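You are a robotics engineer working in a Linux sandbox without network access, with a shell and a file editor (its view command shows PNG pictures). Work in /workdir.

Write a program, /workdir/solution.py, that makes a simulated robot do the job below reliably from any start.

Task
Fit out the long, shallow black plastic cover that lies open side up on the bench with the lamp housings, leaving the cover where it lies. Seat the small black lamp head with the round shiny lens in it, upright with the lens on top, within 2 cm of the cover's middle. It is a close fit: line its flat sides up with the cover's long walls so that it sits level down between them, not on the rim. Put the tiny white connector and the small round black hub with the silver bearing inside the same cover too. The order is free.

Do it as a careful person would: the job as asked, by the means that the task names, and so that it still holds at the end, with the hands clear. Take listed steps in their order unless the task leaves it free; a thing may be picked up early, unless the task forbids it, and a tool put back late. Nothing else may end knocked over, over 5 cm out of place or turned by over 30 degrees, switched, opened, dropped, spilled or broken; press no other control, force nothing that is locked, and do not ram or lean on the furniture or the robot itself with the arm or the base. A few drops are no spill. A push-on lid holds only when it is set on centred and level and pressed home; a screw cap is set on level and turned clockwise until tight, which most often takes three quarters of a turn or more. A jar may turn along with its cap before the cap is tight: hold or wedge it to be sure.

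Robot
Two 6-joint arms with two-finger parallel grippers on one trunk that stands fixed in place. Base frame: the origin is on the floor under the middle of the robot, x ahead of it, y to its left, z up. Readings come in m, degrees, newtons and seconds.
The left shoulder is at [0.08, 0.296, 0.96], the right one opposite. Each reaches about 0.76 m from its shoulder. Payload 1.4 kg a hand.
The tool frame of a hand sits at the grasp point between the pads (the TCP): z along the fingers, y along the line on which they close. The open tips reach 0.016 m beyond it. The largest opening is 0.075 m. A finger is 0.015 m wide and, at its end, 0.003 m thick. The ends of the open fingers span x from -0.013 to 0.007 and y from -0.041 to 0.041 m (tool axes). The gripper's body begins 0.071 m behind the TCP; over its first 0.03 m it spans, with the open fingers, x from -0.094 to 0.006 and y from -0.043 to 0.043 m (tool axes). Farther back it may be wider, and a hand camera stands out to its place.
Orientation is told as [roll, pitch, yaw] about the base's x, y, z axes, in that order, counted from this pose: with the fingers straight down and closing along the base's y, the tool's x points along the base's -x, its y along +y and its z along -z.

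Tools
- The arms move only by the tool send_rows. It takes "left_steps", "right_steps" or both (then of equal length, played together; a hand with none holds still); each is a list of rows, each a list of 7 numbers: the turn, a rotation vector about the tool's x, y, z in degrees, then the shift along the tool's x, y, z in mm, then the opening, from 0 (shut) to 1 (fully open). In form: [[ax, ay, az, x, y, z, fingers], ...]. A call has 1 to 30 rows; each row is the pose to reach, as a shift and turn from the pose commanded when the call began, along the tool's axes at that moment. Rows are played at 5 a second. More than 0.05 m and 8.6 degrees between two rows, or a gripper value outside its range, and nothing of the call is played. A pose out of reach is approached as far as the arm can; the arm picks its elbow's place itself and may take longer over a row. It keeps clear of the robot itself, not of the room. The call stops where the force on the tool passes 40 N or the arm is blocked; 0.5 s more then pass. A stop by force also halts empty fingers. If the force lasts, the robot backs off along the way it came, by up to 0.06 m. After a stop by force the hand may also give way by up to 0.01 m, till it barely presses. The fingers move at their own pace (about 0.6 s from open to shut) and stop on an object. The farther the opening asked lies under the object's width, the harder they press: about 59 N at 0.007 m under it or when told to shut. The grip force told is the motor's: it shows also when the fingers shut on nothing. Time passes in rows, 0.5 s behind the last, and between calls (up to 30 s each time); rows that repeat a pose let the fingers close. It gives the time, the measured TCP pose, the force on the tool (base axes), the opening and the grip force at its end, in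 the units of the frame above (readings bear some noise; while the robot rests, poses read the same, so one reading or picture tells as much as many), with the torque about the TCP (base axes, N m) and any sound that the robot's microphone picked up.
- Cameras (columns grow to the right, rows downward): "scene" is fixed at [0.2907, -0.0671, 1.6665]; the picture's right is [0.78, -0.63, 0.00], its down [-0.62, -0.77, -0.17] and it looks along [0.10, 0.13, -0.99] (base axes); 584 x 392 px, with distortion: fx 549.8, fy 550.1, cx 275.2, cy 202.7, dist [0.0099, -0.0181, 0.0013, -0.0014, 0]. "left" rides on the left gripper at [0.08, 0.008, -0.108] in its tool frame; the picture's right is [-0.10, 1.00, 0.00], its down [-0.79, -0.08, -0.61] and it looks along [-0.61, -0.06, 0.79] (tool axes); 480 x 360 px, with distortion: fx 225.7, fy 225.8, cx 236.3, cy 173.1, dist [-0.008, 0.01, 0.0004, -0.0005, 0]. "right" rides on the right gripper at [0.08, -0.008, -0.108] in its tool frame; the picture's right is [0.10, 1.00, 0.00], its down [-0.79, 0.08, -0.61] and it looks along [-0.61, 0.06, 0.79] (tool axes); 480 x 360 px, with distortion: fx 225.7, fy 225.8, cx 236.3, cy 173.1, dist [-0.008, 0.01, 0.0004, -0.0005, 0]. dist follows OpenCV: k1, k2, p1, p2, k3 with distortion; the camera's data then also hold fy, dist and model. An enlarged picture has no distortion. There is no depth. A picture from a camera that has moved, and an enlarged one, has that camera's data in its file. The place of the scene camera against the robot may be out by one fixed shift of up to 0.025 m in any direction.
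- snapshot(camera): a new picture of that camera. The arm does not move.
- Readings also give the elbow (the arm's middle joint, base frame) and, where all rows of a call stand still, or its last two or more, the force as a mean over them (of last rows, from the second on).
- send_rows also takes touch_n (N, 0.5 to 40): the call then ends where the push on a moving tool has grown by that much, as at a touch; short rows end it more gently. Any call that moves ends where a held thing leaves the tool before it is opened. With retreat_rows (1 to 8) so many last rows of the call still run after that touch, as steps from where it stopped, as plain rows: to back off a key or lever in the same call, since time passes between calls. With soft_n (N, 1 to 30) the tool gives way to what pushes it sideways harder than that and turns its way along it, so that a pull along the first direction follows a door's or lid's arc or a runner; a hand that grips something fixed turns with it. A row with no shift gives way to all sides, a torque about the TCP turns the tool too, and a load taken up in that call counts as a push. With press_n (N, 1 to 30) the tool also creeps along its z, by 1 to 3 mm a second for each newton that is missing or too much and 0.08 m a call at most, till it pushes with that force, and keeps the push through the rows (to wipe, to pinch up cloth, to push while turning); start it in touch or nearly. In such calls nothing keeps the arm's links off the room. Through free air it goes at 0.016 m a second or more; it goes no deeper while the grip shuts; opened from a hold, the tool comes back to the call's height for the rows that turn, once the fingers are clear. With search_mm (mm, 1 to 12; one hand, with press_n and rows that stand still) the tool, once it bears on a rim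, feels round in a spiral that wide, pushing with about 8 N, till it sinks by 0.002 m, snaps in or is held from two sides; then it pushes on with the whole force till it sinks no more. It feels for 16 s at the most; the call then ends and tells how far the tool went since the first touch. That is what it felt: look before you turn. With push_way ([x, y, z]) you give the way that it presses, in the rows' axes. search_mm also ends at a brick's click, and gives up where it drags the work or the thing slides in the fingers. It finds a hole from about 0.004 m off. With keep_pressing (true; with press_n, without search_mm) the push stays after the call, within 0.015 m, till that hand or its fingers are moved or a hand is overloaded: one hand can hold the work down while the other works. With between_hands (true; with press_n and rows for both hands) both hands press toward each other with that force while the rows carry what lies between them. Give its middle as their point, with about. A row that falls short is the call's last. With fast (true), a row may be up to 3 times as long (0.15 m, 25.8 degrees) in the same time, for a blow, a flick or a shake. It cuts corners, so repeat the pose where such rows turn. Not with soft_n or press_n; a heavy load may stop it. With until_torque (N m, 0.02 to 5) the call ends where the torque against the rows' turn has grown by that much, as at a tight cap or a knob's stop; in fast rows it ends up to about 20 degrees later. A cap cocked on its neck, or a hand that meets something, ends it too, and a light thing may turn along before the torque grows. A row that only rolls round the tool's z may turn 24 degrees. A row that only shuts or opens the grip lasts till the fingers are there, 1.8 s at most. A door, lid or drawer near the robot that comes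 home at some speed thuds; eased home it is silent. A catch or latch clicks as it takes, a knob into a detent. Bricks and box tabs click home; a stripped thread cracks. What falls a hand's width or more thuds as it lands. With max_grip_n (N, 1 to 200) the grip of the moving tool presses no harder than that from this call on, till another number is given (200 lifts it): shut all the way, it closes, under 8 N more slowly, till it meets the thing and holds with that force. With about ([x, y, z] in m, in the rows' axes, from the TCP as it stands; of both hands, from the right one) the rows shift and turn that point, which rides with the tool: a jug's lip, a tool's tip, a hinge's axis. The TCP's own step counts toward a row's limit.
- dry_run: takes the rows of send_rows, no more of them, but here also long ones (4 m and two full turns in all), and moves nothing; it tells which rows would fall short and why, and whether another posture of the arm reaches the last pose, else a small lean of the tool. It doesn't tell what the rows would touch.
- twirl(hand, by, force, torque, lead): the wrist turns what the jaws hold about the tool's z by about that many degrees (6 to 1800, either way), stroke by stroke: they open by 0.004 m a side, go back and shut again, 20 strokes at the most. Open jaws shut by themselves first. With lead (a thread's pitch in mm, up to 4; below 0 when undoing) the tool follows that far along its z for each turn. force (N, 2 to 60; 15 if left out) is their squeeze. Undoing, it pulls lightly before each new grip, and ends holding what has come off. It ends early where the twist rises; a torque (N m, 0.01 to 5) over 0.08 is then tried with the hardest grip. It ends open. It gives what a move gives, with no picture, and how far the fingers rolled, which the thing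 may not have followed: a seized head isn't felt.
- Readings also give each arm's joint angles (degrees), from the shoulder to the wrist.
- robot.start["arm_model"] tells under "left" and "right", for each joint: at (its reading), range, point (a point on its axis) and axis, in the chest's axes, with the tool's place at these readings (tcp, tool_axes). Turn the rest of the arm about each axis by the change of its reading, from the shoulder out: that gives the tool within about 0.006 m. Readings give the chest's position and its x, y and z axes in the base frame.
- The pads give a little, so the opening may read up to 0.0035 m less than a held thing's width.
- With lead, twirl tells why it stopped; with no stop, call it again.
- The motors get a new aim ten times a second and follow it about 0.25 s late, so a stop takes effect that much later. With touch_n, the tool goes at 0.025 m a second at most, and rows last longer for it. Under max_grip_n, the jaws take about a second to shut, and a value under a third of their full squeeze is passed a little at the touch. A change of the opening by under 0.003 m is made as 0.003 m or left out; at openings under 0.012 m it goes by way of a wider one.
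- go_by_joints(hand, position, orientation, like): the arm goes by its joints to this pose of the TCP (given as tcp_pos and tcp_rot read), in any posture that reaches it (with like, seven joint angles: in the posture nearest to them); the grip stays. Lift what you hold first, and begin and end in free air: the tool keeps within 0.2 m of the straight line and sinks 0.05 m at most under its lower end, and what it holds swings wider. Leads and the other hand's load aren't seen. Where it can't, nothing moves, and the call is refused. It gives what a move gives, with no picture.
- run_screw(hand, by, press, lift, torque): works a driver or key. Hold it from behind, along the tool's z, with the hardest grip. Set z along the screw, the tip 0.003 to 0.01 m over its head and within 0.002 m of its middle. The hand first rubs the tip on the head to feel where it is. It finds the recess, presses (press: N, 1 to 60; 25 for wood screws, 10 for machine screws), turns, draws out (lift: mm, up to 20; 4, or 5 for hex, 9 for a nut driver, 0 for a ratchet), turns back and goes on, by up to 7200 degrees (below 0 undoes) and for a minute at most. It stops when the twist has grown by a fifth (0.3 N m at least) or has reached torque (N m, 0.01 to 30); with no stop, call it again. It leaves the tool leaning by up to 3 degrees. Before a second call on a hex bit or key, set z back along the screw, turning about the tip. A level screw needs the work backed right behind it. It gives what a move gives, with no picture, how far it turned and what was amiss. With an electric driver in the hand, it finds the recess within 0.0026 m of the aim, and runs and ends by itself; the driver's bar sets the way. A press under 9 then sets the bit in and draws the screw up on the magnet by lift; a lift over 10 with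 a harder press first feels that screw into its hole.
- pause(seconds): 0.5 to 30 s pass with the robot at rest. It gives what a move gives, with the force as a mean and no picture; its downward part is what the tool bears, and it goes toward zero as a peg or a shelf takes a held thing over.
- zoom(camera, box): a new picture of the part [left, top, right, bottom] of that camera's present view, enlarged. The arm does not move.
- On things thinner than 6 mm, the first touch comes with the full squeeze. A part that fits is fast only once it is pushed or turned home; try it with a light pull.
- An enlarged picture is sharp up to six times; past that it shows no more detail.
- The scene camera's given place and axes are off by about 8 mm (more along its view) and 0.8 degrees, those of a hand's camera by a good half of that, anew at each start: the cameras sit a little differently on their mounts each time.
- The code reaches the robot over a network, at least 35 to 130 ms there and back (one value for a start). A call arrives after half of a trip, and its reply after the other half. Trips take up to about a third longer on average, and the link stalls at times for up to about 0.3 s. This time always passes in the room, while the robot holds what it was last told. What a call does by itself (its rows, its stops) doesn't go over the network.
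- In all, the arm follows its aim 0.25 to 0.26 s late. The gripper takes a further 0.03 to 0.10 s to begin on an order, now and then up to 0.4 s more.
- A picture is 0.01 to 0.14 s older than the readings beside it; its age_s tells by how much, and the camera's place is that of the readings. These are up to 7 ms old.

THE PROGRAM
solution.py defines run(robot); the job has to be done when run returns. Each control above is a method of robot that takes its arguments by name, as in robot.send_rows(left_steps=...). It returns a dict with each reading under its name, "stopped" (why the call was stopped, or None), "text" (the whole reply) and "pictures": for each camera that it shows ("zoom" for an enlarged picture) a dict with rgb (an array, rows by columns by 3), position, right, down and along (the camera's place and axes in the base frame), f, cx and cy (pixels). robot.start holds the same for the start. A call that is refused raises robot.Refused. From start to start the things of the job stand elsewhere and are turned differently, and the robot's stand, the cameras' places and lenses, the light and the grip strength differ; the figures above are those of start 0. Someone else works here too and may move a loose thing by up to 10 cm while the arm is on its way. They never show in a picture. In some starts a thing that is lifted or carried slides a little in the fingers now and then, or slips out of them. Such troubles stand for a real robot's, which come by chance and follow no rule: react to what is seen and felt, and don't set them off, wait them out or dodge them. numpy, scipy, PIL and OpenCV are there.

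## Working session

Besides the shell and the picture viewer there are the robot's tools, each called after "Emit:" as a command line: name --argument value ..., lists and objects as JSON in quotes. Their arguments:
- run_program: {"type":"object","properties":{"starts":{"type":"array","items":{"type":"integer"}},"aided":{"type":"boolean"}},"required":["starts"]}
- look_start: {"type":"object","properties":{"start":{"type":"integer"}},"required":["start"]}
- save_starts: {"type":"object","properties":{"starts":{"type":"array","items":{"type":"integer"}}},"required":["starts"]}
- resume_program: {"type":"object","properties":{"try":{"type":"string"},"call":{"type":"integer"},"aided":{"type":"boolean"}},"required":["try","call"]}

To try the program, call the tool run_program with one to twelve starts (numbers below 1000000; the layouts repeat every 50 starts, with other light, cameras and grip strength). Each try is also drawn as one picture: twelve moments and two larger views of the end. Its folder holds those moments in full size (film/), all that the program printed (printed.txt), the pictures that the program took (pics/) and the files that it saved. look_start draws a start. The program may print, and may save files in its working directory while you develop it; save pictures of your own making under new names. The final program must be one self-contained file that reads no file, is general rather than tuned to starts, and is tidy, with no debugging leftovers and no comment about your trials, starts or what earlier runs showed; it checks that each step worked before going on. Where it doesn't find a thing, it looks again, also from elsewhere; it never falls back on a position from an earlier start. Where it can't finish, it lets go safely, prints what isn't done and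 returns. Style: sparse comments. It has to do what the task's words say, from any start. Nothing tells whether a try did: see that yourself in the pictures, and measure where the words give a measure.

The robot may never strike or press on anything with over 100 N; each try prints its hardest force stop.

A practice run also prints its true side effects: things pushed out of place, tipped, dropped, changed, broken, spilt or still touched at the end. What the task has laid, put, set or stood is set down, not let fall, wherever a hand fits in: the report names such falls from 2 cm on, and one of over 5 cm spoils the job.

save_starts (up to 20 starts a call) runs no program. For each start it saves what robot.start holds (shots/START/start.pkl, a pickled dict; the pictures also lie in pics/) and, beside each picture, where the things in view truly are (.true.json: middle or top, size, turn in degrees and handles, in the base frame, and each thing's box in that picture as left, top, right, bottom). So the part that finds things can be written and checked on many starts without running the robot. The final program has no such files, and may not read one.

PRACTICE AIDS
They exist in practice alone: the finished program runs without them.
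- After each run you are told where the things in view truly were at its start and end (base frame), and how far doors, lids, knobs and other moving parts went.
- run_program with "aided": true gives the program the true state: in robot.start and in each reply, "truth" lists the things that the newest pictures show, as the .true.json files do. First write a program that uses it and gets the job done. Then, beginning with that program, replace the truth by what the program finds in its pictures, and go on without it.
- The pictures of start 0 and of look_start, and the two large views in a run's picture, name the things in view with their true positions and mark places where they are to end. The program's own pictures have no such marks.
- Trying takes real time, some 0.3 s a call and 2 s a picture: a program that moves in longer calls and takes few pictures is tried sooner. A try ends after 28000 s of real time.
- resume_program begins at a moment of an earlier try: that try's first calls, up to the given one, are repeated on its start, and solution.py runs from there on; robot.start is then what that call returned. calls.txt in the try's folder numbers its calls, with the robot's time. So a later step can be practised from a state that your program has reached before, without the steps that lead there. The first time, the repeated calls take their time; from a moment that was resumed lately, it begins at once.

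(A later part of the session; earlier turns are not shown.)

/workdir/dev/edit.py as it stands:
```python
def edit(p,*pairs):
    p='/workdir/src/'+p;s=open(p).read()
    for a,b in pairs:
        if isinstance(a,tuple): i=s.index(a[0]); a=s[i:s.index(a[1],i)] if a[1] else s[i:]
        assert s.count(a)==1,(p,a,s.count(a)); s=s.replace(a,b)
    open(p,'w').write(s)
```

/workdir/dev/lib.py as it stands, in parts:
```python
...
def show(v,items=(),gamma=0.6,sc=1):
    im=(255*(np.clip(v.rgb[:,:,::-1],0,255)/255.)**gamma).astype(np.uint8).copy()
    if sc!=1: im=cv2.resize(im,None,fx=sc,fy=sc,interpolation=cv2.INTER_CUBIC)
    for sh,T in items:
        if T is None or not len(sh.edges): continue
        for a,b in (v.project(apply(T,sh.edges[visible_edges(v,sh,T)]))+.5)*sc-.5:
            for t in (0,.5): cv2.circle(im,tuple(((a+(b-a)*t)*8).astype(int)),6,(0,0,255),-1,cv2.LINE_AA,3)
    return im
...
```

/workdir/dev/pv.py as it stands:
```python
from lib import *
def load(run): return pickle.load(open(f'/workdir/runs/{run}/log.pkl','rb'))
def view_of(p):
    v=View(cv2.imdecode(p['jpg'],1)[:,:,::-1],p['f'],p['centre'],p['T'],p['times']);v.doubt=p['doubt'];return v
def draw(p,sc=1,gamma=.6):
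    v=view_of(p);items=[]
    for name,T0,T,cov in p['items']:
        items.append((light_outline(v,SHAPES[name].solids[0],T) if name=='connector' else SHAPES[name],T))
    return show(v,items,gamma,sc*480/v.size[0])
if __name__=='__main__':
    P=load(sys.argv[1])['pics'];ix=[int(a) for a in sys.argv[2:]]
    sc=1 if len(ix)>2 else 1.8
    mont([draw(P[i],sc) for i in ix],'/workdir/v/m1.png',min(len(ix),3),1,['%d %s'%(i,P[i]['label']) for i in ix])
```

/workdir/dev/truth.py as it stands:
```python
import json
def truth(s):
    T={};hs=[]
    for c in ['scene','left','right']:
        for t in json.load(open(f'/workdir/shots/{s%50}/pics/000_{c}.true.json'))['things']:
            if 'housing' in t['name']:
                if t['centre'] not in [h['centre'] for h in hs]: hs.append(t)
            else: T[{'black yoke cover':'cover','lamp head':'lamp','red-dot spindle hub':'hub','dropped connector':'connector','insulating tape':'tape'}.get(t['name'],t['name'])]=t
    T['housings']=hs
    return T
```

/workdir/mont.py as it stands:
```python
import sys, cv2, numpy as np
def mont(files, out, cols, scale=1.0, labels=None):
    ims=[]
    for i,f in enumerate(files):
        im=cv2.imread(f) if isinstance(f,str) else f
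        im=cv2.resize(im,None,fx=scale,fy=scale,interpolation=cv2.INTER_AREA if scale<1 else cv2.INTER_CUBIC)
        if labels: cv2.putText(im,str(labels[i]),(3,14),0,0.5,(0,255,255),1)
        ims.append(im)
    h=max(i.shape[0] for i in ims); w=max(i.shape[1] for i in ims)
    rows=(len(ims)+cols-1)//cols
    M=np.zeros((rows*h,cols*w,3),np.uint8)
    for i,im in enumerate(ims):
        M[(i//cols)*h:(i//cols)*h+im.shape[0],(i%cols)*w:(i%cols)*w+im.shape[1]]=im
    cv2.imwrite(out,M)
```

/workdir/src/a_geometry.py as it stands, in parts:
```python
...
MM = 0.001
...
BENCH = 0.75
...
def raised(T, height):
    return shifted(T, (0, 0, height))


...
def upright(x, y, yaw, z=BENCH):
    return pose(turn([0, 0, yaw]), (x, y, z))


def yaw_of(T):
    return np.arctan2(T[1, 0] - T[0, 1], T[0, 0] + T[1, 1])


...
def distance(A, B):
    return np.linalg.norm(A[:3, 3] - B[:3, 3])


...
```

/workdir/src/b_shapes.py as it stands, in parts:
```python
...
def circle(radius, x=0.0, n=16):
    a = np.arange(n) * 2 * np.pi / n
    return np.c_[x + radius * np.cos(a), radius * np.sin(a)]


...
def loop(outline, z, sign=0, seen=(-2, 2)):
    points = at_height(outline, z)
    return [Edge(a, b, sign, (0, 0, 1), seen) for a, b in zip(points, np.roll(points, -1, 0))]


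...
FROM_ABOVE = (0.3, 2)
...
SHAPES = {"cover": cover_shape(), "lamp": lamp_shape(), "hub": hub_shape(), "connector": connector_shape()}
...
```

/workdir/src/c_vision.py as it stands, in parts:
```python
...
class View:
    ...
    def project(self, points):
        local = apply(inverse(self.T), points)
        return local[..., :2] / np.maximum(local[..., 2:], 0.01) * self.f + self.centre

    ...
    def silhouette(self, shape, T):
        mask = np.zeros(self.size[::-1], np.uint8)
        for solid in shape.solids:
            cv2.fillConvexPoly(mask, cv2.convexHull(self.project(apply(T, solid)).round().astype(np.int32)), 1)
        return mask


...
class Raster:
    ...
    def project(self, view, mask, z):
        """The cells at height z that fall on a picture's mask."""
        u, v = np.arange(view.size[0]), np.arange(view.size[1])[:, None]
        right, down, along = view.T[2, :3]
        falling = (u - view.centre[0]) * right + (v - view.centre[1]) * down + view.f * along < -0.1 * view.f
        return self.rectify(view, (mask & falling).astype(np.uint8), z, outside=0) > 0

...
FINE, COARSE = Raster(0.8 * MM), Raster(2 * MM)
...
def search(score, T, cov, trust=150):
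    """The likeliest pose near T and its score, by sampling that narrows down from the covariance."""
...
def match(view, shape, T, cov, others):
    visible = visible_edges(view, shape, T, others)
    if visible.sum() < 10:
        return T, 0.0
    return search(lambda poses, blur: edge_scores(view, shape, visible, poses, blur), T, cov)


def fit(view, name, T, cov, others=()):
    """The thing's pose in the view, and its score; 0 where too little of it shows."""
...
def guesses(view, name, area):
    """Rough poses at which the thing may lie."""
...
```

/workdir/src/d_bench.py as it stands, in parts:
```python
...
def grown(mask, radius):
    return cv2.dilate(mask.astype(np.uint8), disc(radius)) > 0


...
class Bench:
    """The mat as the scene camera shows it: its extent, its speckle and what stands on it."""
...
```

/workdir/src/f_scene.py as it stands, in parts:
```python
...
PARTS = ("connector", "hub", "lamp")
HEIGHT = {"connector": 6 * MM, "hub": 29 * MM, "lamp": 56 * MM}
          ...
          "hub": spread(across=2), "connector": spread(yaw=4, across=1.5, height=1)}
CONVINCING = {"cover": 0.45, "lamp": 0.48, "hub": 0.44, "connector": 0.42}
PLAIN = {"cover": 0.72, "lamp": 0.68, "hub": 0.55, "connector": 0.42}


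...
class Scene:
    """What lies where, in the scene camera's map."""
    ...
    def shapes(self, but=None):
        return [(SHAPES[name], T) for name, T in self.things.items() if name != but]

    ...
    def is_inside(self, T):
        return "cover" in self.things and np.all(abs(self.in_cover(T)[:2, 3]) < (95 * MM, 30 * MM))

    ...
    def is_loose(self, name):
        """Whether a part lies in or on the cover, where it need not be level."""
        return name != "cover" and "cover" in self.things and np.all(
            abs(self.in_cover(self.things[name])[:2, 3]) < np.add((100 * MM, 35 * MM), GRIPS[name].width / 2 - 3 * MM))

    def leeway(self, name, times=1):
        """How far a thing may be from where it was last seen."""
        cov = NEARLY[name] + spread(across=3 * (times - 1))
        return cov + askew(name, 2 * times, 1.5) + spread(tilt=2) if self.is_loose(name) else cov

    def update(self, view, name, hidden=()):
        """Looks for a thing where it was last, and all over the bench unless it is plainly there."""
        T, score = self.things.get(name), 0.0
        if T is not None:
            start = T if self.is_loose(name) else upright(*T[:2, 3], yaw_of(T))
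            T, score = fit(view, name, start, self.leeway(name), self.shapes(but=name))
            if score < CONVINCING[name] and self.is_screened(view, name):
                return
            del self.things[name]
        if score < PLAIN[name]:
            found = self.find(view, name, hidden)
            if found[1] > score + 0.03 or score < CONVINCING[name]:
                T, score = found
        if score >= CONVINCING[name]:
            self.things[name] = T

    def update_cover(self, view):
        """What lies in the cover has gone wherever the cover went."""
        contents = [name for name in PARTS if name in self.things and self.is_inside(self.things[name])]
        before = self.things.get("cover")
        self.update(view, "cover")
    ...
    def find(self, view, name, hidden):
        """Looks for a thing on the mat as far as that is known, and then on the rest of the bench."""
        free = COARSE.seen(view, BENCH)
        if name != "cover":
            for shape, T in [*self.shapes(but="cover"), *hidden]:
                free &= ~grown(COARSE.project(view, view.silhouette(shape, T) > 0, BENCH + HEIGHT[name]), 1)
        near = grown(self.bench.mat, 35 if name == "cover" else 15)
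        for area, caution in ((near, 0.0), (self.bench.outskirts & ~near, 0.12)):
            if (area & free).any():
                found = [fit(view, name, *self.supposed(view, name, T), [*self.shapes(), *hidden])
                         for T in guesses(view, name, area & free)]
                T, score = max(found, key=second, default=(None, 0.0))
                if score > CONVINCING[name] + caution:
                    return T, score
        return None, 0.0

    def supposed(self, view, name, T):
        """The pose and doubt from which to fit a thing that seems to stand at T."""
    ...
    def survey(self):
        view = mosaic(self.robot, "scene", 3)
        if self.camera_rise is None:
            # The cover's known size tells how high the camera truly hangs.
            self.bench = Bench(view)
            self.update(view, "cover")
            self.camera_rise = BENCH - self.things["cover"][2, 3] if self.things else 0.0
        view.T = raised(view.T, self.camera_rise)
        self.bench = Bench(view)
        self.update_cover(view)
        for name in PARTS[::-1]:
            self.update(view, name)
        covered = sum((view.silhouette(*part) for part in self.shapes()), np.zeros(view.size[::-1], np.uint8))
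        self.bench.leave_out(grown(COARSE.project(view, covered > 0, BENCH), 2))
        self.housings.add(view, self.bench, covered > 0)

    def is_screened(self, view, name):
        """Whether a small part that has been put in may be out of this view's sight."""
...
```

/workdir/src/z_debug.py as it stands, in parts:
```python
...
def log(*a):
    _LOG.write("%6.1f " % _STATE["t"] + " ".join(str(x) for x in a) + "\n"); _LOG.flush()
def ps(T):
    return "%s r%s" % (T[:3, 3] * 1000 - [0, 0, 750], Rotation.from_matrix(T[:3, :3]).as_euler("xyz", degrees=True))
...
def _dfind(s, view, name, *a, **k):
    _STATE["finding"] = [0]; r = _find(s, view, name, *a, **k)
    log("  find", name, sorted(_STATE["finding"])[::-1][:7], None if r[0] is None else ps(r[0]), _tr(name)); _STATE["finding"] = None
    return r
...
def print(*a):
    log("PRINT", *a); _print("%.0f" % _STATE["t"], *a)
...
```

```bash
cd /workdir && cat src/b_shapes.py; cat dev/lib.py; cat src/g_plan.py
```

```text
# ---------------------------------------------------------------- shapes (in mm)

def circle(radius, x=0.0, n=16):
    a = np.arange(n) * 2 * np.pi / n
    return np.c_[x + radius * np.cos(a), radius * np.sin(a)]


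def oblong(half_x, half_y, corner=0.0, n=2, x=0.0):
    """A rectangle whose corners are cut (n = 2) or rounded (n > 2)."""
    quarters = enumerate([(1, 1), (-1, 1), (-1, -1), (1, -1)])
    return np.array([(x + sx * (half_x - corner) + corner * np.cos(a), sy * (half_y - corner) + corner * np.sin(a))
                     for k, (sx, sy) in quarters for a in (k + np.linspace(0, 1, n)) * np.pi / 2])


def at_height(outline, z):
    return np.c_[outline, np.full(len(outline), z)]


# An edge's sign is 1 where its inside is lighter, -1 where it is darker. It counts only
# while the cosine between its normal and the way to the camera is in the range `seen`.
Edge = namedtuple("Edge", "start end sign normal seen", defaults=(0, (0, 0, 0), (-1, 1)))


def loop(outline, z, sign=0, seen=(-2, 2)):
    points = at_height(outline, z)
    return [Edge(a, b, sign, (0, 0, 1), seen) for a, b in zip(points, np.roll(points, -1, 0))]


def contours(outline, low, high):
    """The upright edges of a regular prism, which count only where they are its silhouette."""
    corners = zip(at_height(outline, low), at_height(outline, high))
    sides = np.roll(outline, -1, 0) - outline
    sides /= np.linalg.norm(sides, axis=1, keepdims=True)
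    normals, limit = at_height(np.roll(sides, 1, 0) - sides, 0), np.sin(np.pi / len(outline))
    return [Edge(a, b, 0, n / np.linalg.norm(n), (-limit, limit)) for (a, b), n in zip(corners, normals)]


def prism(outline, low, high):
    return np.r_[at_height(outline, low), at_height(outline, high)]


class Shape:
    """Edges to match in a picture, and convex solids that hide what lies behind them."""

    def __init__(self, edges, solids, piece=14, white=False):
        self.white = white
        cut = []
        for edge in edges:
            length = np.linalg.norm(edge.end - edge.start)
            if length > 0.5:
                points = np.linspace(edge.start, edge.end, max(1, round(length / piece)) + 1) * MM
                cut += [((p, q), *edge[2:]) for p, q in pairwise(points)]
        self.edges, self.signs, self.normals, self.seen = (np.array([part[k] for part in cut]) for k in range(4))
        self.solids = [points * MM for points in solids]
        self.faces = [np.unique(ConvexHull(points).equations.round(6), axis=0) for points in self.solids]

    def hides(self, T, points, eye):
        points, eye = apply(inverse(T), points), apply(inverse(T), eye)
        rays = (eye - points) / np.linalg.norm(eye - points, axis=1, keepdims=True)
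        hidden = np.zeros(len(points), bool)
        for faces in self.faces:
            rate = rays @ faces[:, :3].T + 1e-12
            meet = -(points @ faces[:, :3].T + faces[:, 3] + 0.2 * MM) / rate
            hidden |= np.where(rate < 0, meet, 0).max(1) < np.where(rate > 0, meet, np.inf).min(1)
        return hidden


FROM_ABOVE = (0.3, 2)


def cover_shape():
    outer, inner = oblong(100, 35, 21, 4), oblong(97, 32, 18, 4)
    ring, post, rib = circle(20, 60), circle(4.8, -70, 8), oblong(50, 1, x=-15)
    edges = (loop(outer, 21.3) + loop(oblong(97.5, 32.5, 18.5, 4), 21.7, -1) + loop(ring, 17, 1)
             + loop(circle(16, 60), 17, -1) + loop(post, 18, 1) + loop(rib, 13, 1))
    walls = [prism(np.array([outer[k], outer[k - 1], inner[k - 1], inner[k]]), 0, 20.5) for k in range(len(outer))]
    return Shape(edges, walls + [prism(ring, 0, 17), prism(post, 0, 18)])


def lamp_shape():
    body, ends, bezel = oblong(27.9, 27.9, 4.9), oblong(23, 23), circle(25, n=20)
    edges = (loop(ends, 0) + loop(body, 5) + contours(body, 5, 45) * 2 + loop(body, 45) + loop(bezel, 56)
             + contours(bezel, 50, 56) + loop(circle(20.6, n=20), 51.5, 1, FROM_ABOVE))
    return Shape(edges, [np.r_[prism(body, 5, 45), prism(ends, 0, 50)]])


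def hub_shape():
    flange, body, bearing = circle(20), circle(15.3), circle(11)
    sides = contours(flange, 0, 7.5) + contours(body, 7.5, 22) + contours(bearing, 22, 28.7)
    edges = (loop(flange, 0, -1) + loop(flange, 7.5) + loop(body, 22) + loop(bearing, 28.7)
             + (sides + loop(bearing, 28.7, 1, FROM_ABOVE)) * 2)
    return Shape(edges, [prism(flange, 0, 7.5), prism(body, 0, 22), prism(bearing, 0, 28.7)])


def connector_shape():
    return Shape([], [prism(oblong(8.5, 6), 0, 6)])


def hand_shape(opening):
    edges, solids = [], []
    for side in (-1, 1):
        def point(thickness, z, x=6.0):
            return np.array([x, side * (opening / MM / 2 + thickness), z])
        outline = [point(0.3, -14), point(0, 15.5), point(1.8, 15.5), point(6.2, -10.8), point(23.2, -52.8)]
        edges += [Edge(a, b) for a, b in pairwise(outline)] + [Edge(outline[1], outline[2])] * 3
        solids.append(np.array(outline + [point(0, -53), point(0, 15.5, -3), point(0, -53, -75), point(23, -53, -75)]))
    return Shape(edges, solids + [prism(oblong(50, opening / MM / 2 + 30, x=-44), -100, -53)], piece=9)


SHAPES = {"cover": cover_shape(), "lamp": lamp_shape(), "hub": hub_shape(), "connector": connector_shape()}
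CONNECTOR_ON_SIDE = prism(oblong(8.5, 3), 0, 12) * MM


import glob,sys,pickle,time
sys.path.append('/workdir')
exec(''.join(open(f).read() for f in sorted(glob.glob('/workdir/src/[a-y]_*.py'))),globals())
from truth import truth
from mont import mont
np.set_printoptions(suppress=True,precision=2,linewidth=160)
def scene_view(path):
    L=pickle.load(open(path,'rb'))
    return stitched(View.of(L[0]['pic']),[View.of(l['pic']) for l in L if l['tag']=='tile'],3)
def show(v,items=(),gamma=0.6,sc=1):
    im=(255*(np.clip(v.rgb[:,:,::-1],0,255)/255.)**gamma).astype(np.uint8).copy()
    if sc!=1: im=cv2.resize(im,None,fx=sc,fy=sc,interpolation=cv2.INTER_CUBIC)
    for sh,T in items:
        if T is None or not len(sh.edges): continue
        for a,b in (v.project(apply(T,sh.edges[visible_edges(v,sh,T)]))+.5)*sc-.5:
            for t in (0,.5): cv2.circle(im,tuple(((a+(b-a)*t)*8).astype(int)),6,(0,0,255),-1,cv2.LINE_AA,3)
    return im
LOGS={0:'005',3:'005',5:'005',8:'006',11:'006'}
# ---------------------------------------------------------------- planning

Plan = namedtuple("Plan", "cost arm name hold onto spot via height")
LEANS = np.arange(5, 61, 5) * DEG
FINGERTIP = np.array([6, 0, 16]) * MM
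HOVER, OVER_RIM, OVER_LAMP = 100 * MM, 38 * MM, 74 * MM
STAND_FRONT, STAND_TOP = 0.17, 0.82
FOOTPRINTS = {"lamp": [(oblong(28, 28, 4), 56 * MM)], "hub": [(circle(20), 8 * MM), (circle(15), 29 * MM)],
              "connector": [(oblong(9, 6), 6 * MM)]}
# Spots in the cover: x, y and height in mm, and how much is against each.
SPOTS = {"hub": [(x, y, 13, cost) for x, cost in [(-44, 0), (-40, 2)] for y in (-9, 9)] + [(60, 0, 17, 20)],
         "connector": [(x, y, z, cost + 1.5 * (z > 3)) for x, cost in [(-49, 0), (-80, 1), (-15, 1.5), (25, 1.5)]
                       for y in (-17, 17) for z in (3, 12)]}

# The cost of each degree by which a part is tipped on its way.
TIPPING = {"connector": 0.0, "hub": 0.3, "lamp": 100.0}


def hand_balls(opening):
    """Balls (x, y, z, radius) in the tool frame that fill the fingers, the gripper and the camera."""
    finger = [(3, 1.5, 13, 2), (-6, 2, 12, 2), (2, 3, 0, 4), (-12, 3, 0, 4), (0, 5, -14, 6), (-22, 5, -14, 6),
              (-2, 8, -32, 9), (-40, 8, -32, 9), (-6, 12, -52, 13), (-35, 12, -52, 13), (-65, 12, -52, 13)]
    body = [(x, y, -92, 26) for x in (-20, -70) for y in (-40, 0, 40)]
    body += [(-44, 0, -130, 45), (-44, 0, -180, 62), (80, 0, -108, 22), (45, 0, -118, 20)]
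    return np.array([(x, side * (y + opening / MM / 2), z, r) for x, y, z, r in finger for side in (-1, 1)] + body) * MM


def backed_off(arm, T, height, up=(0, 0, 1)):
    """Straight up until the fingers are clear, then also toward the shoulder."""
    azimuth, clear = arm.azimuth_of(T), min(height, 45 * MM)
    onward = np.array([-0.5 * np.cos(azimuth), -0.5 * np.sin(azimuth), 1])
    return shifted(T, clear * np.asarray(up) + (height - clear) * onward)


def gap_to_stand(arm, balls, T):
    """How near the hand comes to the front edge of the robot's own stand."""
    x, _, z = apply(arm.as_read(T), balls[:, :3]).T
    return (np.hypot(np.maximum(x - STAND_FRONT, 0), np.maximum(z - STAND_TOP, 0)) - balls[:, 3]).min()


def grasp(name, T, heading, lean):
    heading, behind = heading - yaw_of(T), (7 - 10 * lean) * MM
    tip = np.array([-behind * np.cos(heading), -behind * np.sin(heading), GRIPS[name].tips])
    return T @ tool_pose(tip, heading, lean) @ pose(position=-FINGERTIP)


def extra_width(name, hold):
    """The connector is wider between the fingers when they take it by its ends."""
    return 7 * MM * (name == "connector" and abs(hold[0, 1]) > 0.7)


def crowding(gap):
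    return np.inf if gap < 1 * MM else 2 * (3 * MM / gap) ** 2


class Planner:
    """Picks the hand, the grasp, the spot and the way for one part."""

    def __init__(self, scene, name):
        self.scene, self.name, self.grip = scene, name, GRIPS[name]
        cover = scene.things["cover"]
        walls = COARSE.outline(cover, oblong(99, 34, 20, 4)) & ~COARSE.outline(cover, oblong(96, 31, 17, 4))
        bosses = COARSE.outline(cover, circle(19, 60)) & ~COARSE.outline(cover, circle(16, 60))
        bosses |= COARSE.outline(cover, circle(4, -70))
        masks = [(walls, RIM), (bosses, RING), (COARSE.outline(cover, oblong(50, 0, x=-15)), RIB)]
        masks += [(grown(scene.housings.mask, 8), 0.21), (scene.bench.coloured, 21 * MM)]
        masks += [(COARSE.outline(T, outline), top + T[2, 3] - BENCH) for other, T in scene.things.items()
                  if other not in (name, "cover") for outline, top in FOOTPRINTS[other]]
        self.gaps = np.dstack([gaps_to(mask) for mask, _ in masks])
        self.tops = BENCH + np.array([top for _, top in masks])
        self.corners = np.insert(np.concatenate(SHAPES[name].solids), 3, 0, axis=1)

    def gap(self, balls, poses, with_cover=True):
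        points = np.array([apply(T, balls[:, :3]) for T in poses])
        across, above = COARSE.read(self.gaps, points), points[..., 2:] - self.tops
        gaps = np.where(across > 0, np.hypot(across, np.maximum(above, 0)), above)
        gaps = gaps[..., 0 if with_cover else 3:].min(-1)
        gaps = np.where(balls[:, 3] > 15 * MM, np.minimum(gaps, points[..., 2] - BENCH), gaps)
        return (gaps - balls[:, 3]).min()

    def effort(self, arm, tool, opening):
        """The cost of bringing the hand to a pose and away from it."""
        way = [backed_off(arm, tool, height) for height in (0, 15 * MM, 45 * MM, HOVER)]
        hardest = arm.strain(tool)
        if hardest > 1.2:
            return np.inf
        way += [between(way[-1], arm.station(arm.azimuth_of(tool)), share) for share in (0.25, 0.5)]
        hardest = max(hardest, arm.strain(way[2]) - 0.2)
        camera = tool @ arm.mount
        rays = np.array([(u, v, 1) for u in np.linspace(-0.9, 0.9, 7) for v in (-0.7, -0.5, -0.3)]) @ camera[:3, :3].T
        ground = camera[:3, 3] + rays * (BENCH - camera[2, 3]) / np.minimum(rays[:, 2:], -0.01)
        blind = max(0.0, 1 - 2 * COARSE.read(self.scene.bench.usable, ground).mean())
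        failed = sum(distance(T, tool) < 25 * MM and np.linalg.norm(turn_between(T, tool)) < 12 * DEG
                     for T in self.scene.mishaps)
        balls = hand_balls(opening)
        tight = crowding(self.gap(balls, way)) + crowding(gap_to_stand(arm, balls, tool) / 4)
        return 2 * hardest**2 + tight + blind**2 + 2 * failed

    def headings(self, arm, T, square):
        if square:
            return yaw_of(T) + np.arange(4) * np.pi / 2
        return arm.azimuth_of(T) + np.arange(-75, 76, 15) * DEG

    def pickup(self, arm, T, lean):
        """The best grasp with that lean, and its cost."""
        options = []
        for k, heading in enumerate(self.headings(arm, T, self.name != "hub")):
            tool = grasp(self.name, T, heading, lean)
            cost = self.effort(arm, tool, self.grip.opening + extra_width(self.name, inverse(T) @ tool))
            if self.name == "connector":
                cost += 2.5 * (k % 2) + (lean / (25 * DEG)) ** 2
            options.append((cost, tool))
        return min(options, key=first)

    def seats(self):
        """Places in the cover, each with its cost."""
        scene = self.scene
        if self.name == "lamp":
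            hub = scene.in_cover(scene.things["hub"])[0, 3] / MM if scene.is_done("hub") else -44
            # Between the hub and the ring on the cover's floor.
            spots = [(np.clip((hub + 56) / 2, 0, 10) if hub < 0 else 0, 0, RIB / MM, 0)]
        else:
            spots = SPOTS[self.name]
        if self.name == "hub":
            spots = [(x, y, z, cost + 4 * scene.overhang(np.sign(y))) for x, y, z, cost in spots]
        if self.name == "hub" and scene.is_done("connector"):
            # The hub is not to lie on the connector.
            beneath = scene.in_cover(scene.things["connector"])[:2, 3] / MM
            spots = [(x, y, z, cost + 4 * (np.hypot(*beneath - (x, y)) < 20)) for x, y, z, cost in spots]
        return [(cost, scene.things["cover"] @ upright(x * MM, y * MM, 0, z * MM)) for x, y, z, cost in spots]

    def stopovers(self, arms):
        """Free places on the mat from which the cover is easier to reach."""
        inland, found = shrunk(self.scene.bench.mat, 20), []
        for x in np.arange(0.34, 0.56, 0.03):
            for y in np.arange(-0.12, 0.2, 0.03):
                T = upright(x, y, 0)
                elsewhere = distance(T, self.scene.things[self.name]) > 0.06 and not self.scene.is_inside(T)
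                if elsewhere and COARSE.read(inland, T[:3, 3]):
                    hard = sum(arm.strain(grasp(self.name, T, arm.azimuth_of(T), 30 * DEG)) ** 2 for arm in arms)
                    near = crowding((self.gap(self.corners, [T]) - 15 * MM) / 5)
                    found.append((hard + near + distance(T, self.scene.things["cover"]), T))
        return sorted(found, key=first)[:6]

    def landings(self, arm, lean, places, hold):
        opening = self.grip.width + extra_width(self.name, hold) + self.grip.release
        for cost, T in places:
            for k, heading in enumerate(self.headings(arm, T, self.name == "lamp")):
                tool = grasp(self.name, T, heading, lean)
                effort = self.effort(arm, tool, opening)
                if np.isfinite(effort):
                    snug = self.gap(self.corners, [tool @ inverse(hold)], with_cover=self.name == "connector")
                    # Fingers on the lamp head's wall sides steady it as they open.
                    yield cost + effort + crowding(snug + 3 * MM) + 2 * (self.name == "lamp" and k % 2), tool

    def way(self, arm, start, end, hold):
        """The cheapest way of carrying the part: its cost, a pose on the way, and the height."""
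        sideways = np.cross(end[:3, 3] - start[:3, 3], (0, 0, 1)) / (distance(start, end) + 1e-6)
        balls, options = hand_balls(self.grip.width), []
        for height in (OVER_RIM, OVER_LAMP):
            ends = [raised(T, BENCH + height - (T @ inverse(hold))[2, 3]) for T in (start, end)]
            for share, offset in [(0.5, 0)] + [(s, o) for s in (0.2, 0.5, 0.8) for o in (-0.12, -0.06, 0.06, 0.12)]:
                via = shifted(between(*ends, share), offset * sideways)
                tools = list(steps_along([ends[0], via, ends[1]], 20 * MM, 15 * DEG))
                loads = [T @ inverse(hold) for T in tools]
                gap = min(self.gap(balls, tools), self.gap(self.corners, loads))
                off_mat = 1 - COARSE.read(self.scene.bench.mat, [T[:3, 3] for T in loads]).mean()
                detour = 3 * abs(offset) + 3 * off_mat + 2.5 * (height > OVER_RIM)
                options.append((crowding(gap / 2) + arm.strain(via) ** 2 + detour, via @ inverse(hold), height))
        return min(options, key=first)

    def best(self, arms, thing, places, onto):
        pairs = []
        for arm in arms:
            pickups = [self.pickup(arm, thing, lean) for lean in LEANS]
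            for lean in LEANS:
                tipping = TIPPING[self.name] * abs(LEANS - lean) / DEG
                effort, start = min(((cost + extra, T) for (cost, T), extra in zip(pickups, tipping)), key=first)
                if effort < 100:
                    ends = sorted(self.landings(arm, lean, places, inverse(thing) @ start), key=first)
                    effort += (lean / (22 * DEG) - 1) ** 2
                    pairs += [(effort + cost, arm, start, end) for cost, end in ends[:2]]
        plans = []
        for cost, arm, start, end in sorted(pairs, key=first)[:6]:
            if not plans or cost < min(plan.cost for plan in plans) - 0.4:
                hold = inverse(thing) @ start
                toil, via, height = self.way(arm, start, end, hold)
                spot = (self.scene.in_cover(end) if onto else end) @ inverse(hold)
                plans.append(Plan(cost + toil, arm, self.name, hold, onto, spot, via, height))
        return min((plan for plan in plans if np.isfinite(plan.cost)), key=lambda plan: plan.cost, default=None)


def cheapest(scene, arms, name):
    """The cost of bringing a part in, directly or by way of a stopover, and the first step of that."""
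    planner, thing = Planner(scene, name), scene.things[name]
    direct = planner.best(arms, thing, planner.seats(), "cover")
    options = [(direct.cost if direct else np.inf, direct)]
    if options[0][0] > 5:
        relay = planner.best(arms, thing, planner.stopovers(arms), None)
        onward = relay and planner.best(arms, relay.spot, planner.seats(), "cover")
        if onward:
            options.append((relay.cost + onward.cost + 2, relay))
    return min(options, key=first)


def next_plan(scene, arms, names):
    """The first part that is easy to bring in, else the least hard one."""
    options = [(np.inf, None)]
    for name in names:
        cost, plan = cheapest(scene, arms, name)
        if plan and name == "lamp" and len(names) > 1:
            # The lamp head goes first only if the others are then easier to bring in.
            later = copy(scene)
            later.things = dict(scene.things, lamp=scene.things["cover"] @ upright(8 * MM, 0, 0, RIB))
            cost = min(100, 2 + max(cheapest(later, arms, other)[0] for other in names[:-1]))
        options.append((cost, plan))
        if cost < 8:
            break
    return min(options, key=first)[1]
```

```bash
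cd /workdir && python - <<'E'
import glob,re,numpy as np
st={}
for f in sorted(glob.glob('runs/0[23]*_start*/log.txt')):
    if int(f[5:8])<25 or '254' in f: continue
    for l in open(f):
        m=re.match(r'\s*([\d.]+)\s+fit #(-?\d+) (\w+) ([\d.-]+) \[(.*?)\].*true \[\s*(-?\d+)\.?\s+(-?\d+)',l)
        if m and m.group(2)=='-1':
            p=[float(x) for x in m.group(5).split()]
            ok=np.hypot(p[0]-float(m.group(6)),p[1]-float(m.group(7)))<40
            st.setdefault((m.group(3),'rel' in l,bool(ok)),[]).append(float(m.group(4)))
for k in sorted(st):
    print(k,len(st[k]),np.percentile(st[k],[0,2,5,10,25,50,75,100]).round(2))
E
grep -h "find connector" runs/02[5-9]*/log.txt runs/03*/log.txt | awk '$1>60' | cut -c1-170 | head -40
```

```text
('connector', False, False) 3 [0.04 0.04 0.05 0.05 0.07 0.1  0.12 0.15]
('connector', False, True) 56 [0.66 0.66 0.66 0.66 0.67 0.69 0.72 0.74]
('connector', True, False) 1 [0.12 0.12 0.12 0.12 0.12 0.12 0.12 0.12]
('connector', True, True) 223 [0.   0.   0.67 0.7  0.72 0.75 0.77 0.82]
('cover', False, False) 4 [0.13 0.13 0.13 0.13 0.14 0.15 0.2  0.31]
('cover', False, True) 351 [0.29 0.52 0.67 0.71 0.75 0.78 0.8  0.84]
('hub', False, False) 3 [0.18 0.18 0.18 0.18 0.18 0.18 0.19 0.2 ]
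('hub', False, True) 125 [0.45 0.52 0.54 0.6  0.64 0.69 0.75 0.81]
('hub', True, False) 1 [0.19 0.19 0.19 0.19 0.19 0.19 0.19 0.19]
('hub', True, True) 155 [0.56 0.6  0.65 0.66 0.71 0.75 0.78 0.85]
('lamp', False, False) 11 [0.17 0.17 0.18 0.18 0.2  0.22 0.26 0.27]
('lamp', False, True) 150 [0.53 0.58 0.59 0.59 0.64 0.68 0.72 0.82]
('lamp', True, True) 115 [0.44 0.53 0.68 0.7  0.71 0.74 0.76 0.8 ]
  89.9   find connector [0.74, 0.74, 0.72, 0.68, 0.68, 0.64, 0.29] [ 509.4 -166.8    0. ] r[  0.    0.  112.5] | true [ 497. -175.] yaw -67.0 tilt 0 z [0. 6.]
 114.3   find connector [0.69, 0.69, 0.69, 0.66, 0.65, 0.56, 0.35] [394.6 -16.    0. ] r[  0.   0. -18.] | true [391. -30.] yaw 162.0 tilt 0 z [0. 6.]
 263.0   find connector [0.65, 0.62, 0.62, 0.62, 0.52, 0.5, 0.39] [ 504.6 -160.1    0. ] r[  0.    0.  103.2] | true [ 485. -154.] yaw -79.0 tilt 9 z [ 1. 10.] rel [-49. 
  89.0   find connector [0.71, 0.71, 0.71, 0.7, 0.7, 0.7, 0.36] [448.8  44.8   0. ] r[  0.    0.  112.2] | true [455.  50.] yaw -68.0 tilt 0 z [0. 6.]
  94.5   find connector [0.71, 0.71, 0.71, 0.65, 0.61, 0.43, 0.33] [318.9 -64.2   0. ] r[ 0.   0.  -2.6] | true [326. -77.] yaw 176.0 tilt 0 z [0. 6.]
  82.3   find connector [0.38, 0.37, 0.37, 0.37, 0.37, 0.33, 0.31] None | true [425. -47.] yaw 145.0 tilt 0 z [0. 6.]
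  91.2   find connector [0.45, 0.45, 0.44, 0.43, 0.4, 0.4, 0.4] None | true [425. -47.] yaw 145.0 tilt 0 z [0. 6.]
  96.3   find connector [0.47, 0.43, 0.39, 0.39, 0.39, 0.39, 0.38] [ 564.9 -104.2    4.9] r[ 11.2 -24.6 108.2] | true [425. -47.] yaw 145.0 tilt 0 z [0. 6.]
```

```bash
cd /workdir/dev && cat > cross.py <<'E'
from lib import *
from pv import load, view_of
import re
from multiprocessing import Pool
def one(run):
    try: P=load(run)['pics']
    except Exception: return None
    tr={}
    for l in open(f'/workdir/runs/{run}/log.txt'):
        m=re.match(r'\s*([\d.]+)\s+find (\w+) .*true \[\s*(-?\d+)\.?\s+(-?\d+)',l)
        if m and m.group(2) not in tr: tr[m.group(2)]=np.array([float(m.group(3)),float(m.group(4))])*MM
    p=[q for q in P if q['label']=='mosaic'][0]
    view=view_of(p); s=Scene(None)
    s.bench=Bench(view); s.update(view,'cover'); s.camera_rise=BENCH-s.things['cover'][2,3]
    view.T=raised(view.T,s.camera_rise); s.bench=Bench(view); s.update_cover(view); s.update(view,'lamp')
    off=s.things['cover'][:2,3]-tr['cover']
    free=COARSE.seen(view,BENCH)&grown(s.bench.mat,15)
    out={}
    for name in ('hub','connector'):
        f=free&~grown(COARSE.project(view,view.silhouette(SHAPES['lamp'],s.things['lamp'])>0,BENCH+HEIGHT[name]),1)
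        for T in guesses(view,name,f):
            T,sc=fit(view,name,*s.supposed(view,name,T),s.shapes())
            d={k:np.hypot(*(T[:2,3]-off-v)) for k,v in tr.items()}
            k=min(('hub','connector'),key=d.get); k=k if d[k]<25*MM else 'other'
            out[name,k]=max(out.get((name,k),0),sc)
    return run,out
if __name__=='__main__':
    runs=[r.split('/')[-1] for r in sorted(glob.glob('/workdir/runs/0[23]*_start*'))]
    seen={}
    for r in runs: seen[r.split('start')[1]]=r
    with Pool(6) as pool: R=[r for r in pool.map(one,list(seen.values())) if r]
    pickle.dump(R,open('cross.pkl','wb'))
    for k in sorted({k for _,o in R for k in o}):
        v=sorted((round(o[k],2),r) for r,o in R if k in o)
        print(k,len(v),np.percentile([x[0] for x in v],[0,5,25,50,75,95,100]).round(2), v[:3] if k[0]==k[1] else v[-3:])
E
nproc; OMP_NUM_THREADS=1 timeout 560 python cross.py
```

```text
2multiprocessing.pool.RemoteTraceback: 
"""
Traceback (most recent call last):
  File "/workdir/dev/cross.py", line 12, in one
    p=[q for q in P if q['label']=='mosaic'][0]
      ~~~~~~~~~~~~~~~~~~~~~~~~~~~~~~~~~~~~~~^^^
IndexError: list index out of range
"""

The above exception was the direct cause of the following exception:

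Traceback (most recent call last):
  File "/workdir/dev/cross.py", line 31, in <module>
    with Pool(6) as pool: R=[r for r in pool.map(one,list(seen.values())) if r]
                                        ~~~~~~~~^^^^^^^^^^^^^^^^^^^^^^^^^
IndexError: list index out of range
```

```bash
cd /workdir/dev && sed -i "s/    p=\[q for q in P if q\['label'\]=='mosaic'\]\[0\]/    p=[q for q in P if q['label']=='mosaic']\n    if not p or len(tr)<4: return None\n    p=p[0]/; s/Pool(6)/Pool(2)/" cross.py && OMP_NUM_THREADS=1 timeout 570 python cross.py
```

```text
('connector', 'connector') 70 [0.57 0.63 0.67 0.7  0.72 0.76 0.77] [(np.float64(0.57), '020_start3'), (np.float64(0.62), '028_start19'), (np.float64(0.62), '032_start39')]
('connector', 'hub') 31 [0.36 0.36 0.39 0.4  0.43 0.45 0.47] [(np.float64(0.44), '030_start112'), (np.float64(0.46), '020_start29'), (np.float64(0.47), '032_start227')]
('connector', 'other') 66 [0.27 0.29 0.32 0.34 0.37 0.45 0.52] [(np.float64(0.45), '032_start185'), (np.float64(0.47), '032_start235'), (np.float64(0.52), '029_start10')]
('hub', 'connector') 30 [0.29 0.31 0.34 0.38 0.4  0.46 0.48] [(np.float64(0.44), '032_start104'), (np.float64(0.48), '029_start23'), (np.float64(0.48), '032_start254')]
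('hub', 'hub') 70 [0.46 0.54 0.63 0.65 0.71 0.77 0.81] [(np.float64(0.46), '032_start254'), (np.float64(0.47), '028_start14'), (np.float64(0.51), '020_start3')]
('hub', 'other') 70 [0.29 0.31 0.35 0.4  0.43 0.46 0.53] [(np.float64(0.46), '031_start163'), (np.float64(0.48), '032_start262'), (np.float64(0.53), '032_start9')]
```

```bash
cd /workdir/dev && cat > hubv.py <<'E'
from lib import *
from pv import load, view_of
import re
ims=[]
for run in sys.argv[1:]:
    P=load(run)['pics']; p=[q for q in P if q['label']=='mosaic'][0]; v=view_of(p)
    for l in open(f'/workdir/runs/{run}/log.txt'):
        m=re.match(r'\s*([\d.]+)\s+find hub .*true \[\s*(-?\d+)\.?\s+(-?\d+)',l)
        if m: break
    x,y=v.project(np.array([float(m.group(2))*MM,float(m.group(3))*MM,0.77])).astype(int)
    im=np.pad(show(v),((100,100),(100,100),(0,0)))[y+30:y+170,x+30:x+170]
    ims.append(cv2.resize(im,None,fx=2.4,fy=2.4,interpolation=cv2.INTER_CUBIC))
mont(ims,'/workdir/v/m1.png',4,1,sys.argv[1:])
E
python hubv.py 032_start254 028_start14 020_start3 031_start155 032_start9 030_start101 032_start12 028_start7
```

```text
(no output)
```

View /workdir/v/m1.png

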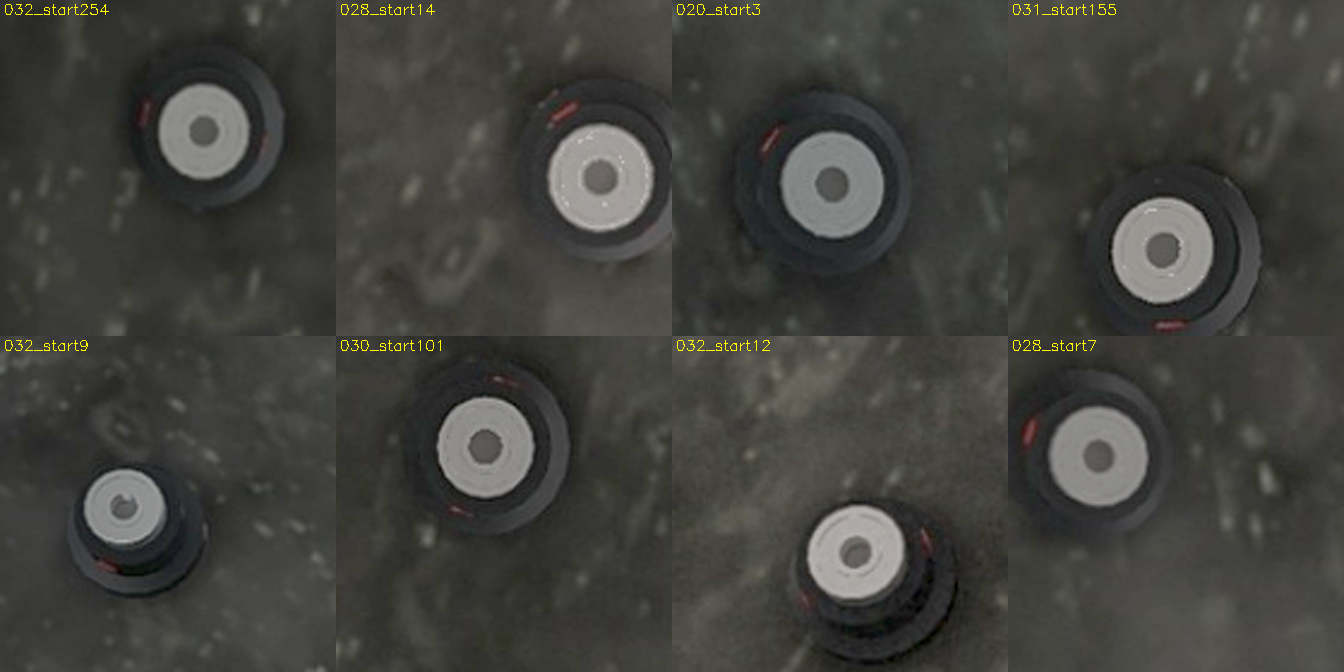

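```bash
cd /workdir && python - <<'E'
import sys; sys.path.append('dev'); from edit import edit
edit('b_shapes.py',("""             + (sides + loop(bearing, 28.7, 1, FROM_ABOVE)) * 2)""","""             + (sides + loop(bearing, 28.7, 1, FROM_ABOVE)) * 2 + loop(bore, 28.7, -1, (0.8, 2)) * 4)"""),
("flange, body, bearing = circle(20), circle(15.3), circle(11)","flange, body, bearing, bore = circle(20), circle(15.3), circle(11), circle(3.8, n=8)"))
E
cd dev && OMP_NUM_THREADS=1 timeout 570 python cross.py
```

```text
('connector', 'connector') 70 [0.57 0.63 0.67 0.7  0.72 0.76 0.77] [(np.float64(0.57), '020_start3'), (np.float64(0.62), '028_start19'), (np.float64(0.62), '032_start39')]
('connector', 'hub') 31 [0.36 0.36 0.39 0.4  0.43 0.45 0.47] [(np.float64(0.44), '030_start112'), (np.float64(0.46), '020_start29'), (np.float64(0.47), '032_start227')]
('connector', 'other') 66 [0.27 0.29 0.32 0.34 0.37 0.45 0.52] [(np.float64(0.45), '032_start185'), (np.float64(0.47), '032_start235'), (np.float64(0.52), '029_start10')]
('hub', 'connector') 30 [0.3  0.3  0.33 0.36 0.38 0.4  0.41] [(np.float64(0.39), '031_start129'), (np.float64(0.4), '031_start132'), (np.float64(0.41), '029_start33')]
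('hub', 'hub') 70 [0.56 0.57 0.66 0.69 0.72 0.77 0.82] [(np.float64(0.56), '020_start3'), (np.float64(0.56), '029_start33'), (np.float64(0.57), '028_start7')]
('hub', 'other') 70 [0.25 0.25 0.29 0.33 0.37 0.41 0.48] [(np.float64(0.41), '032_start104'), (np.float64(0.42), '031_start137'), (np.float64(0.48), '032_start9')]
```

```bash
cd /workdir && python - <<'E'
import glob,re,numpy as np
st={}
for f in sorted(glob.glob('runs/0[23]*_start*/log.txt')):
    if int(f[5:8])<25 or '254' in f: continue
    for l in open(f):
        m=re.match(r'\s*([\d.]+)\s+fit #(-?\d+) (\w+) ([\d.-]+) \[(.*?)\].*true \[\s*(-?\d+)\.?\s+(-?\d+)',l)
        if m and m.group(2)!='-1' and m.group(3)=='connector':
            p=[float(x) for x in m.group(5).split()]
            ok=np.hypot(p[0]-float(m.group(6)),p[1]-float(m.group(7)))<35
            st.setdefault((m.group(3),'rel' in l,bool(ok)),[]).append((float(m.group(4)),f[5:-8],m.group(1),m.group(2)))
for k in sorted(st):
    v=sorted(st[k])
    print(k,len(st[k]),np.percentile([x[0] for x in v],[0,2,5,10,25,50,75,100]).round(2)); print('    ',[x for x in v if .3<x[0]<.55][:24])
E
```

```text
('connector', False, False) 6 [0.07 0.08 0.09 0.12 0.17 0.22 0.23 0.29]
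     []
('connector', False, True) 447 [0.48 0.59 0.61 0.64 0.68 0.73 0.77 0.81]
     [(0.48, '032_start39', '100.8', '8'), (0.53, '032_start39', '100.8', '9')]
('connector', True, True) 62 [0.51 0.59 0.64 0.67 0.74 0.78 0.8  0.84]
     [(0.51, '031_start129', '115.3', '15')]
```

```bash
cd /workdir && python - <<'E'
import sys; sys.path.append('dev'); from edit import edit
edit('f_scene.py',
('''CONVINCING = {"cover": 0.45, "lamp": 0.48, "hub": 0.44, "connector": 0.42}
PLAIN = {"cover": 0.72, "lamp": 0.68, "hub": 0.55, "connector": 0.42}
''','''# The scores that confirm a thing where it is expected, that find it elsewhere, and that end the search.
CONVINCING = {"cover": 0.45, "lamp": 0.48, "hub": 0.44, "connector": 0.42}
STRIKING = {"cover": 0.45, "lamp": 0.48, "hub": 0.46, "connector": 0.52}
PLAIN = {"cover": 0.72, "lamp": 0.68, "hub": 0.58, "connector": 0.58}
'''),
('''        T, score = self.things.get(name), 0.0
        if T is not None:
            start = T if self.is_loose(name) else upright(*T[:2, 3], yaw_of(T))
            T, score = fit(view, name, start, self.leeway(name), self.shapes(but=name))
            if score < CONVINCING[name] and self.is_screened(view, name):
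                return
            del self.things[name]
        if score < PLAIN[name]:
            found = self.find(view, name, hidden)
            if found[1] > score + 0.03 or score < CONVINCING[name]:
                T, score = found
        if score >= CONVINCING[name]:
            self.things[name] = T
''','''        T, score = self.things.get(name), 0.0
        if T is not None:
            start = T if self.is_loose(name) else upright(*T[:2, 3], yaw_of(T))
            T, score = fit(view, name, start, self.leeway(name), self.shapes(but=name))
            if score < CONVINCING[name] and self.is_screened(view, name):
                return
            del self.things[name]
        found = [(T, score + 0.03)] if score >= CONVINCING[name] else []
        if score < PLAIN[name]:
            found += self.find(view, name, hidden)
        if found:
            self.things[name] = max(found, key=self.credit)[0]

    def credit(self, find):
        """A find's score, less for each time that a hand went there in vain."""
        T, score = find
        return score - 0.04 * sum(distance(T, aim) < 40 * MM for aim in self.mishaps if not self.is_inside(aim))
'''),
('''                T, score = max(found, key=second, default=(None, 0.0))
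                if score > CONVINCING[name] + caution:
                    return T, score
        return None, 0.0
''','''                found = [(T, score) for T, score in found if score > STRIKING[name] + caution]
                if found:
                    return found
        return []
'''),
('''        for name in PARTS[::-1]:
            self.update(view, name)
''','''        for name in ("lamp", "connector", "hub"):
            self.update(view, name)
'''))
edit('z_debug.py',('None if r[0] is None else ps(r[0])','ps(max(r, key=second)[0]) if r else None'))
E
sed -n '/def update(self/,/def supposed/p' src/f_scene.py
```

```text
    def update(self, view, name, hidden=()):
        """Looks for a thing where it was last, and all over the bench unless it is plainly there."""
        T, score = self.things.get(name), 0.0
        if T is not None:
            start = T if self.is_loose(name) else upright(*T[:2, 3], yaw_of(T))
            T, score = fit(view, name, start, self.leeway(name), self.shapes(but=name))
            if score < CONVINCING[name] and self.is_screened(view, name):
                return
            del self.things[name]
        found = [(T, score + 0.03)] if score >= CONVINCING[name] else []
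        if score < PLAIN[name]:
            found += self.find(view, name, hidden)
        if found:
            self.things[name] = max(found, key=self.credit)[0]

    def credit(self, find):
        """A find's score, less for each time that a hand went there in vain."""
        T, score = find
        return score - 0.04 * sum(distance(T, aim) < 40 * MM for aim in self.mishaps if not self.is_inside(aim))

    def update_cover(self, view):
        """What lies in the cover has gone wherever the cover went."""
        contents = [name for name in PARTS if name in self.things and self.is_inside(self.things[name])]
        before = self.things.get("cover")
        self.update(view, "cover")
        if contents and "cover" in self.things:
            move = self.things["cover"] @ inverse(before)
            if abs(yaw_of(move)) < np.pi / 2:
                self.things.update({name: move @ self.things[name] for name in contents})

    def find(self, view, name, hidden):
        """Looks for a thing on the mat as far as that is known, and then on the rest of the bench."""
        free = COARSE.seen(view, BENCH)
        if name != "cover":
            for shape, T in [*self.shapes(but="cover"), *hidden]:
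                free &= ~grown(COARSE.project(view, view.silhouette(shape, T) > 0, BENCH + HEIGHT[name]), 1)
        near = grown(self.bench.mat, 35 if name == "cover" else 15)
        for area, caution in ((near, 0.0), (self.bench.outskirts & ~near, 0.12)):
            if (area & free).any():
                found = [fit(view, name, *self.supposed(view, name, T), [*self.shapes(), *hidden])
                         for T in guesses(view, name, area & free)]
                found = [(T, score) for T, score in found if score > STRIKING[name] + caution]
                if found:
                    return found
        return []

    def supposed(self, view, name, T):
```

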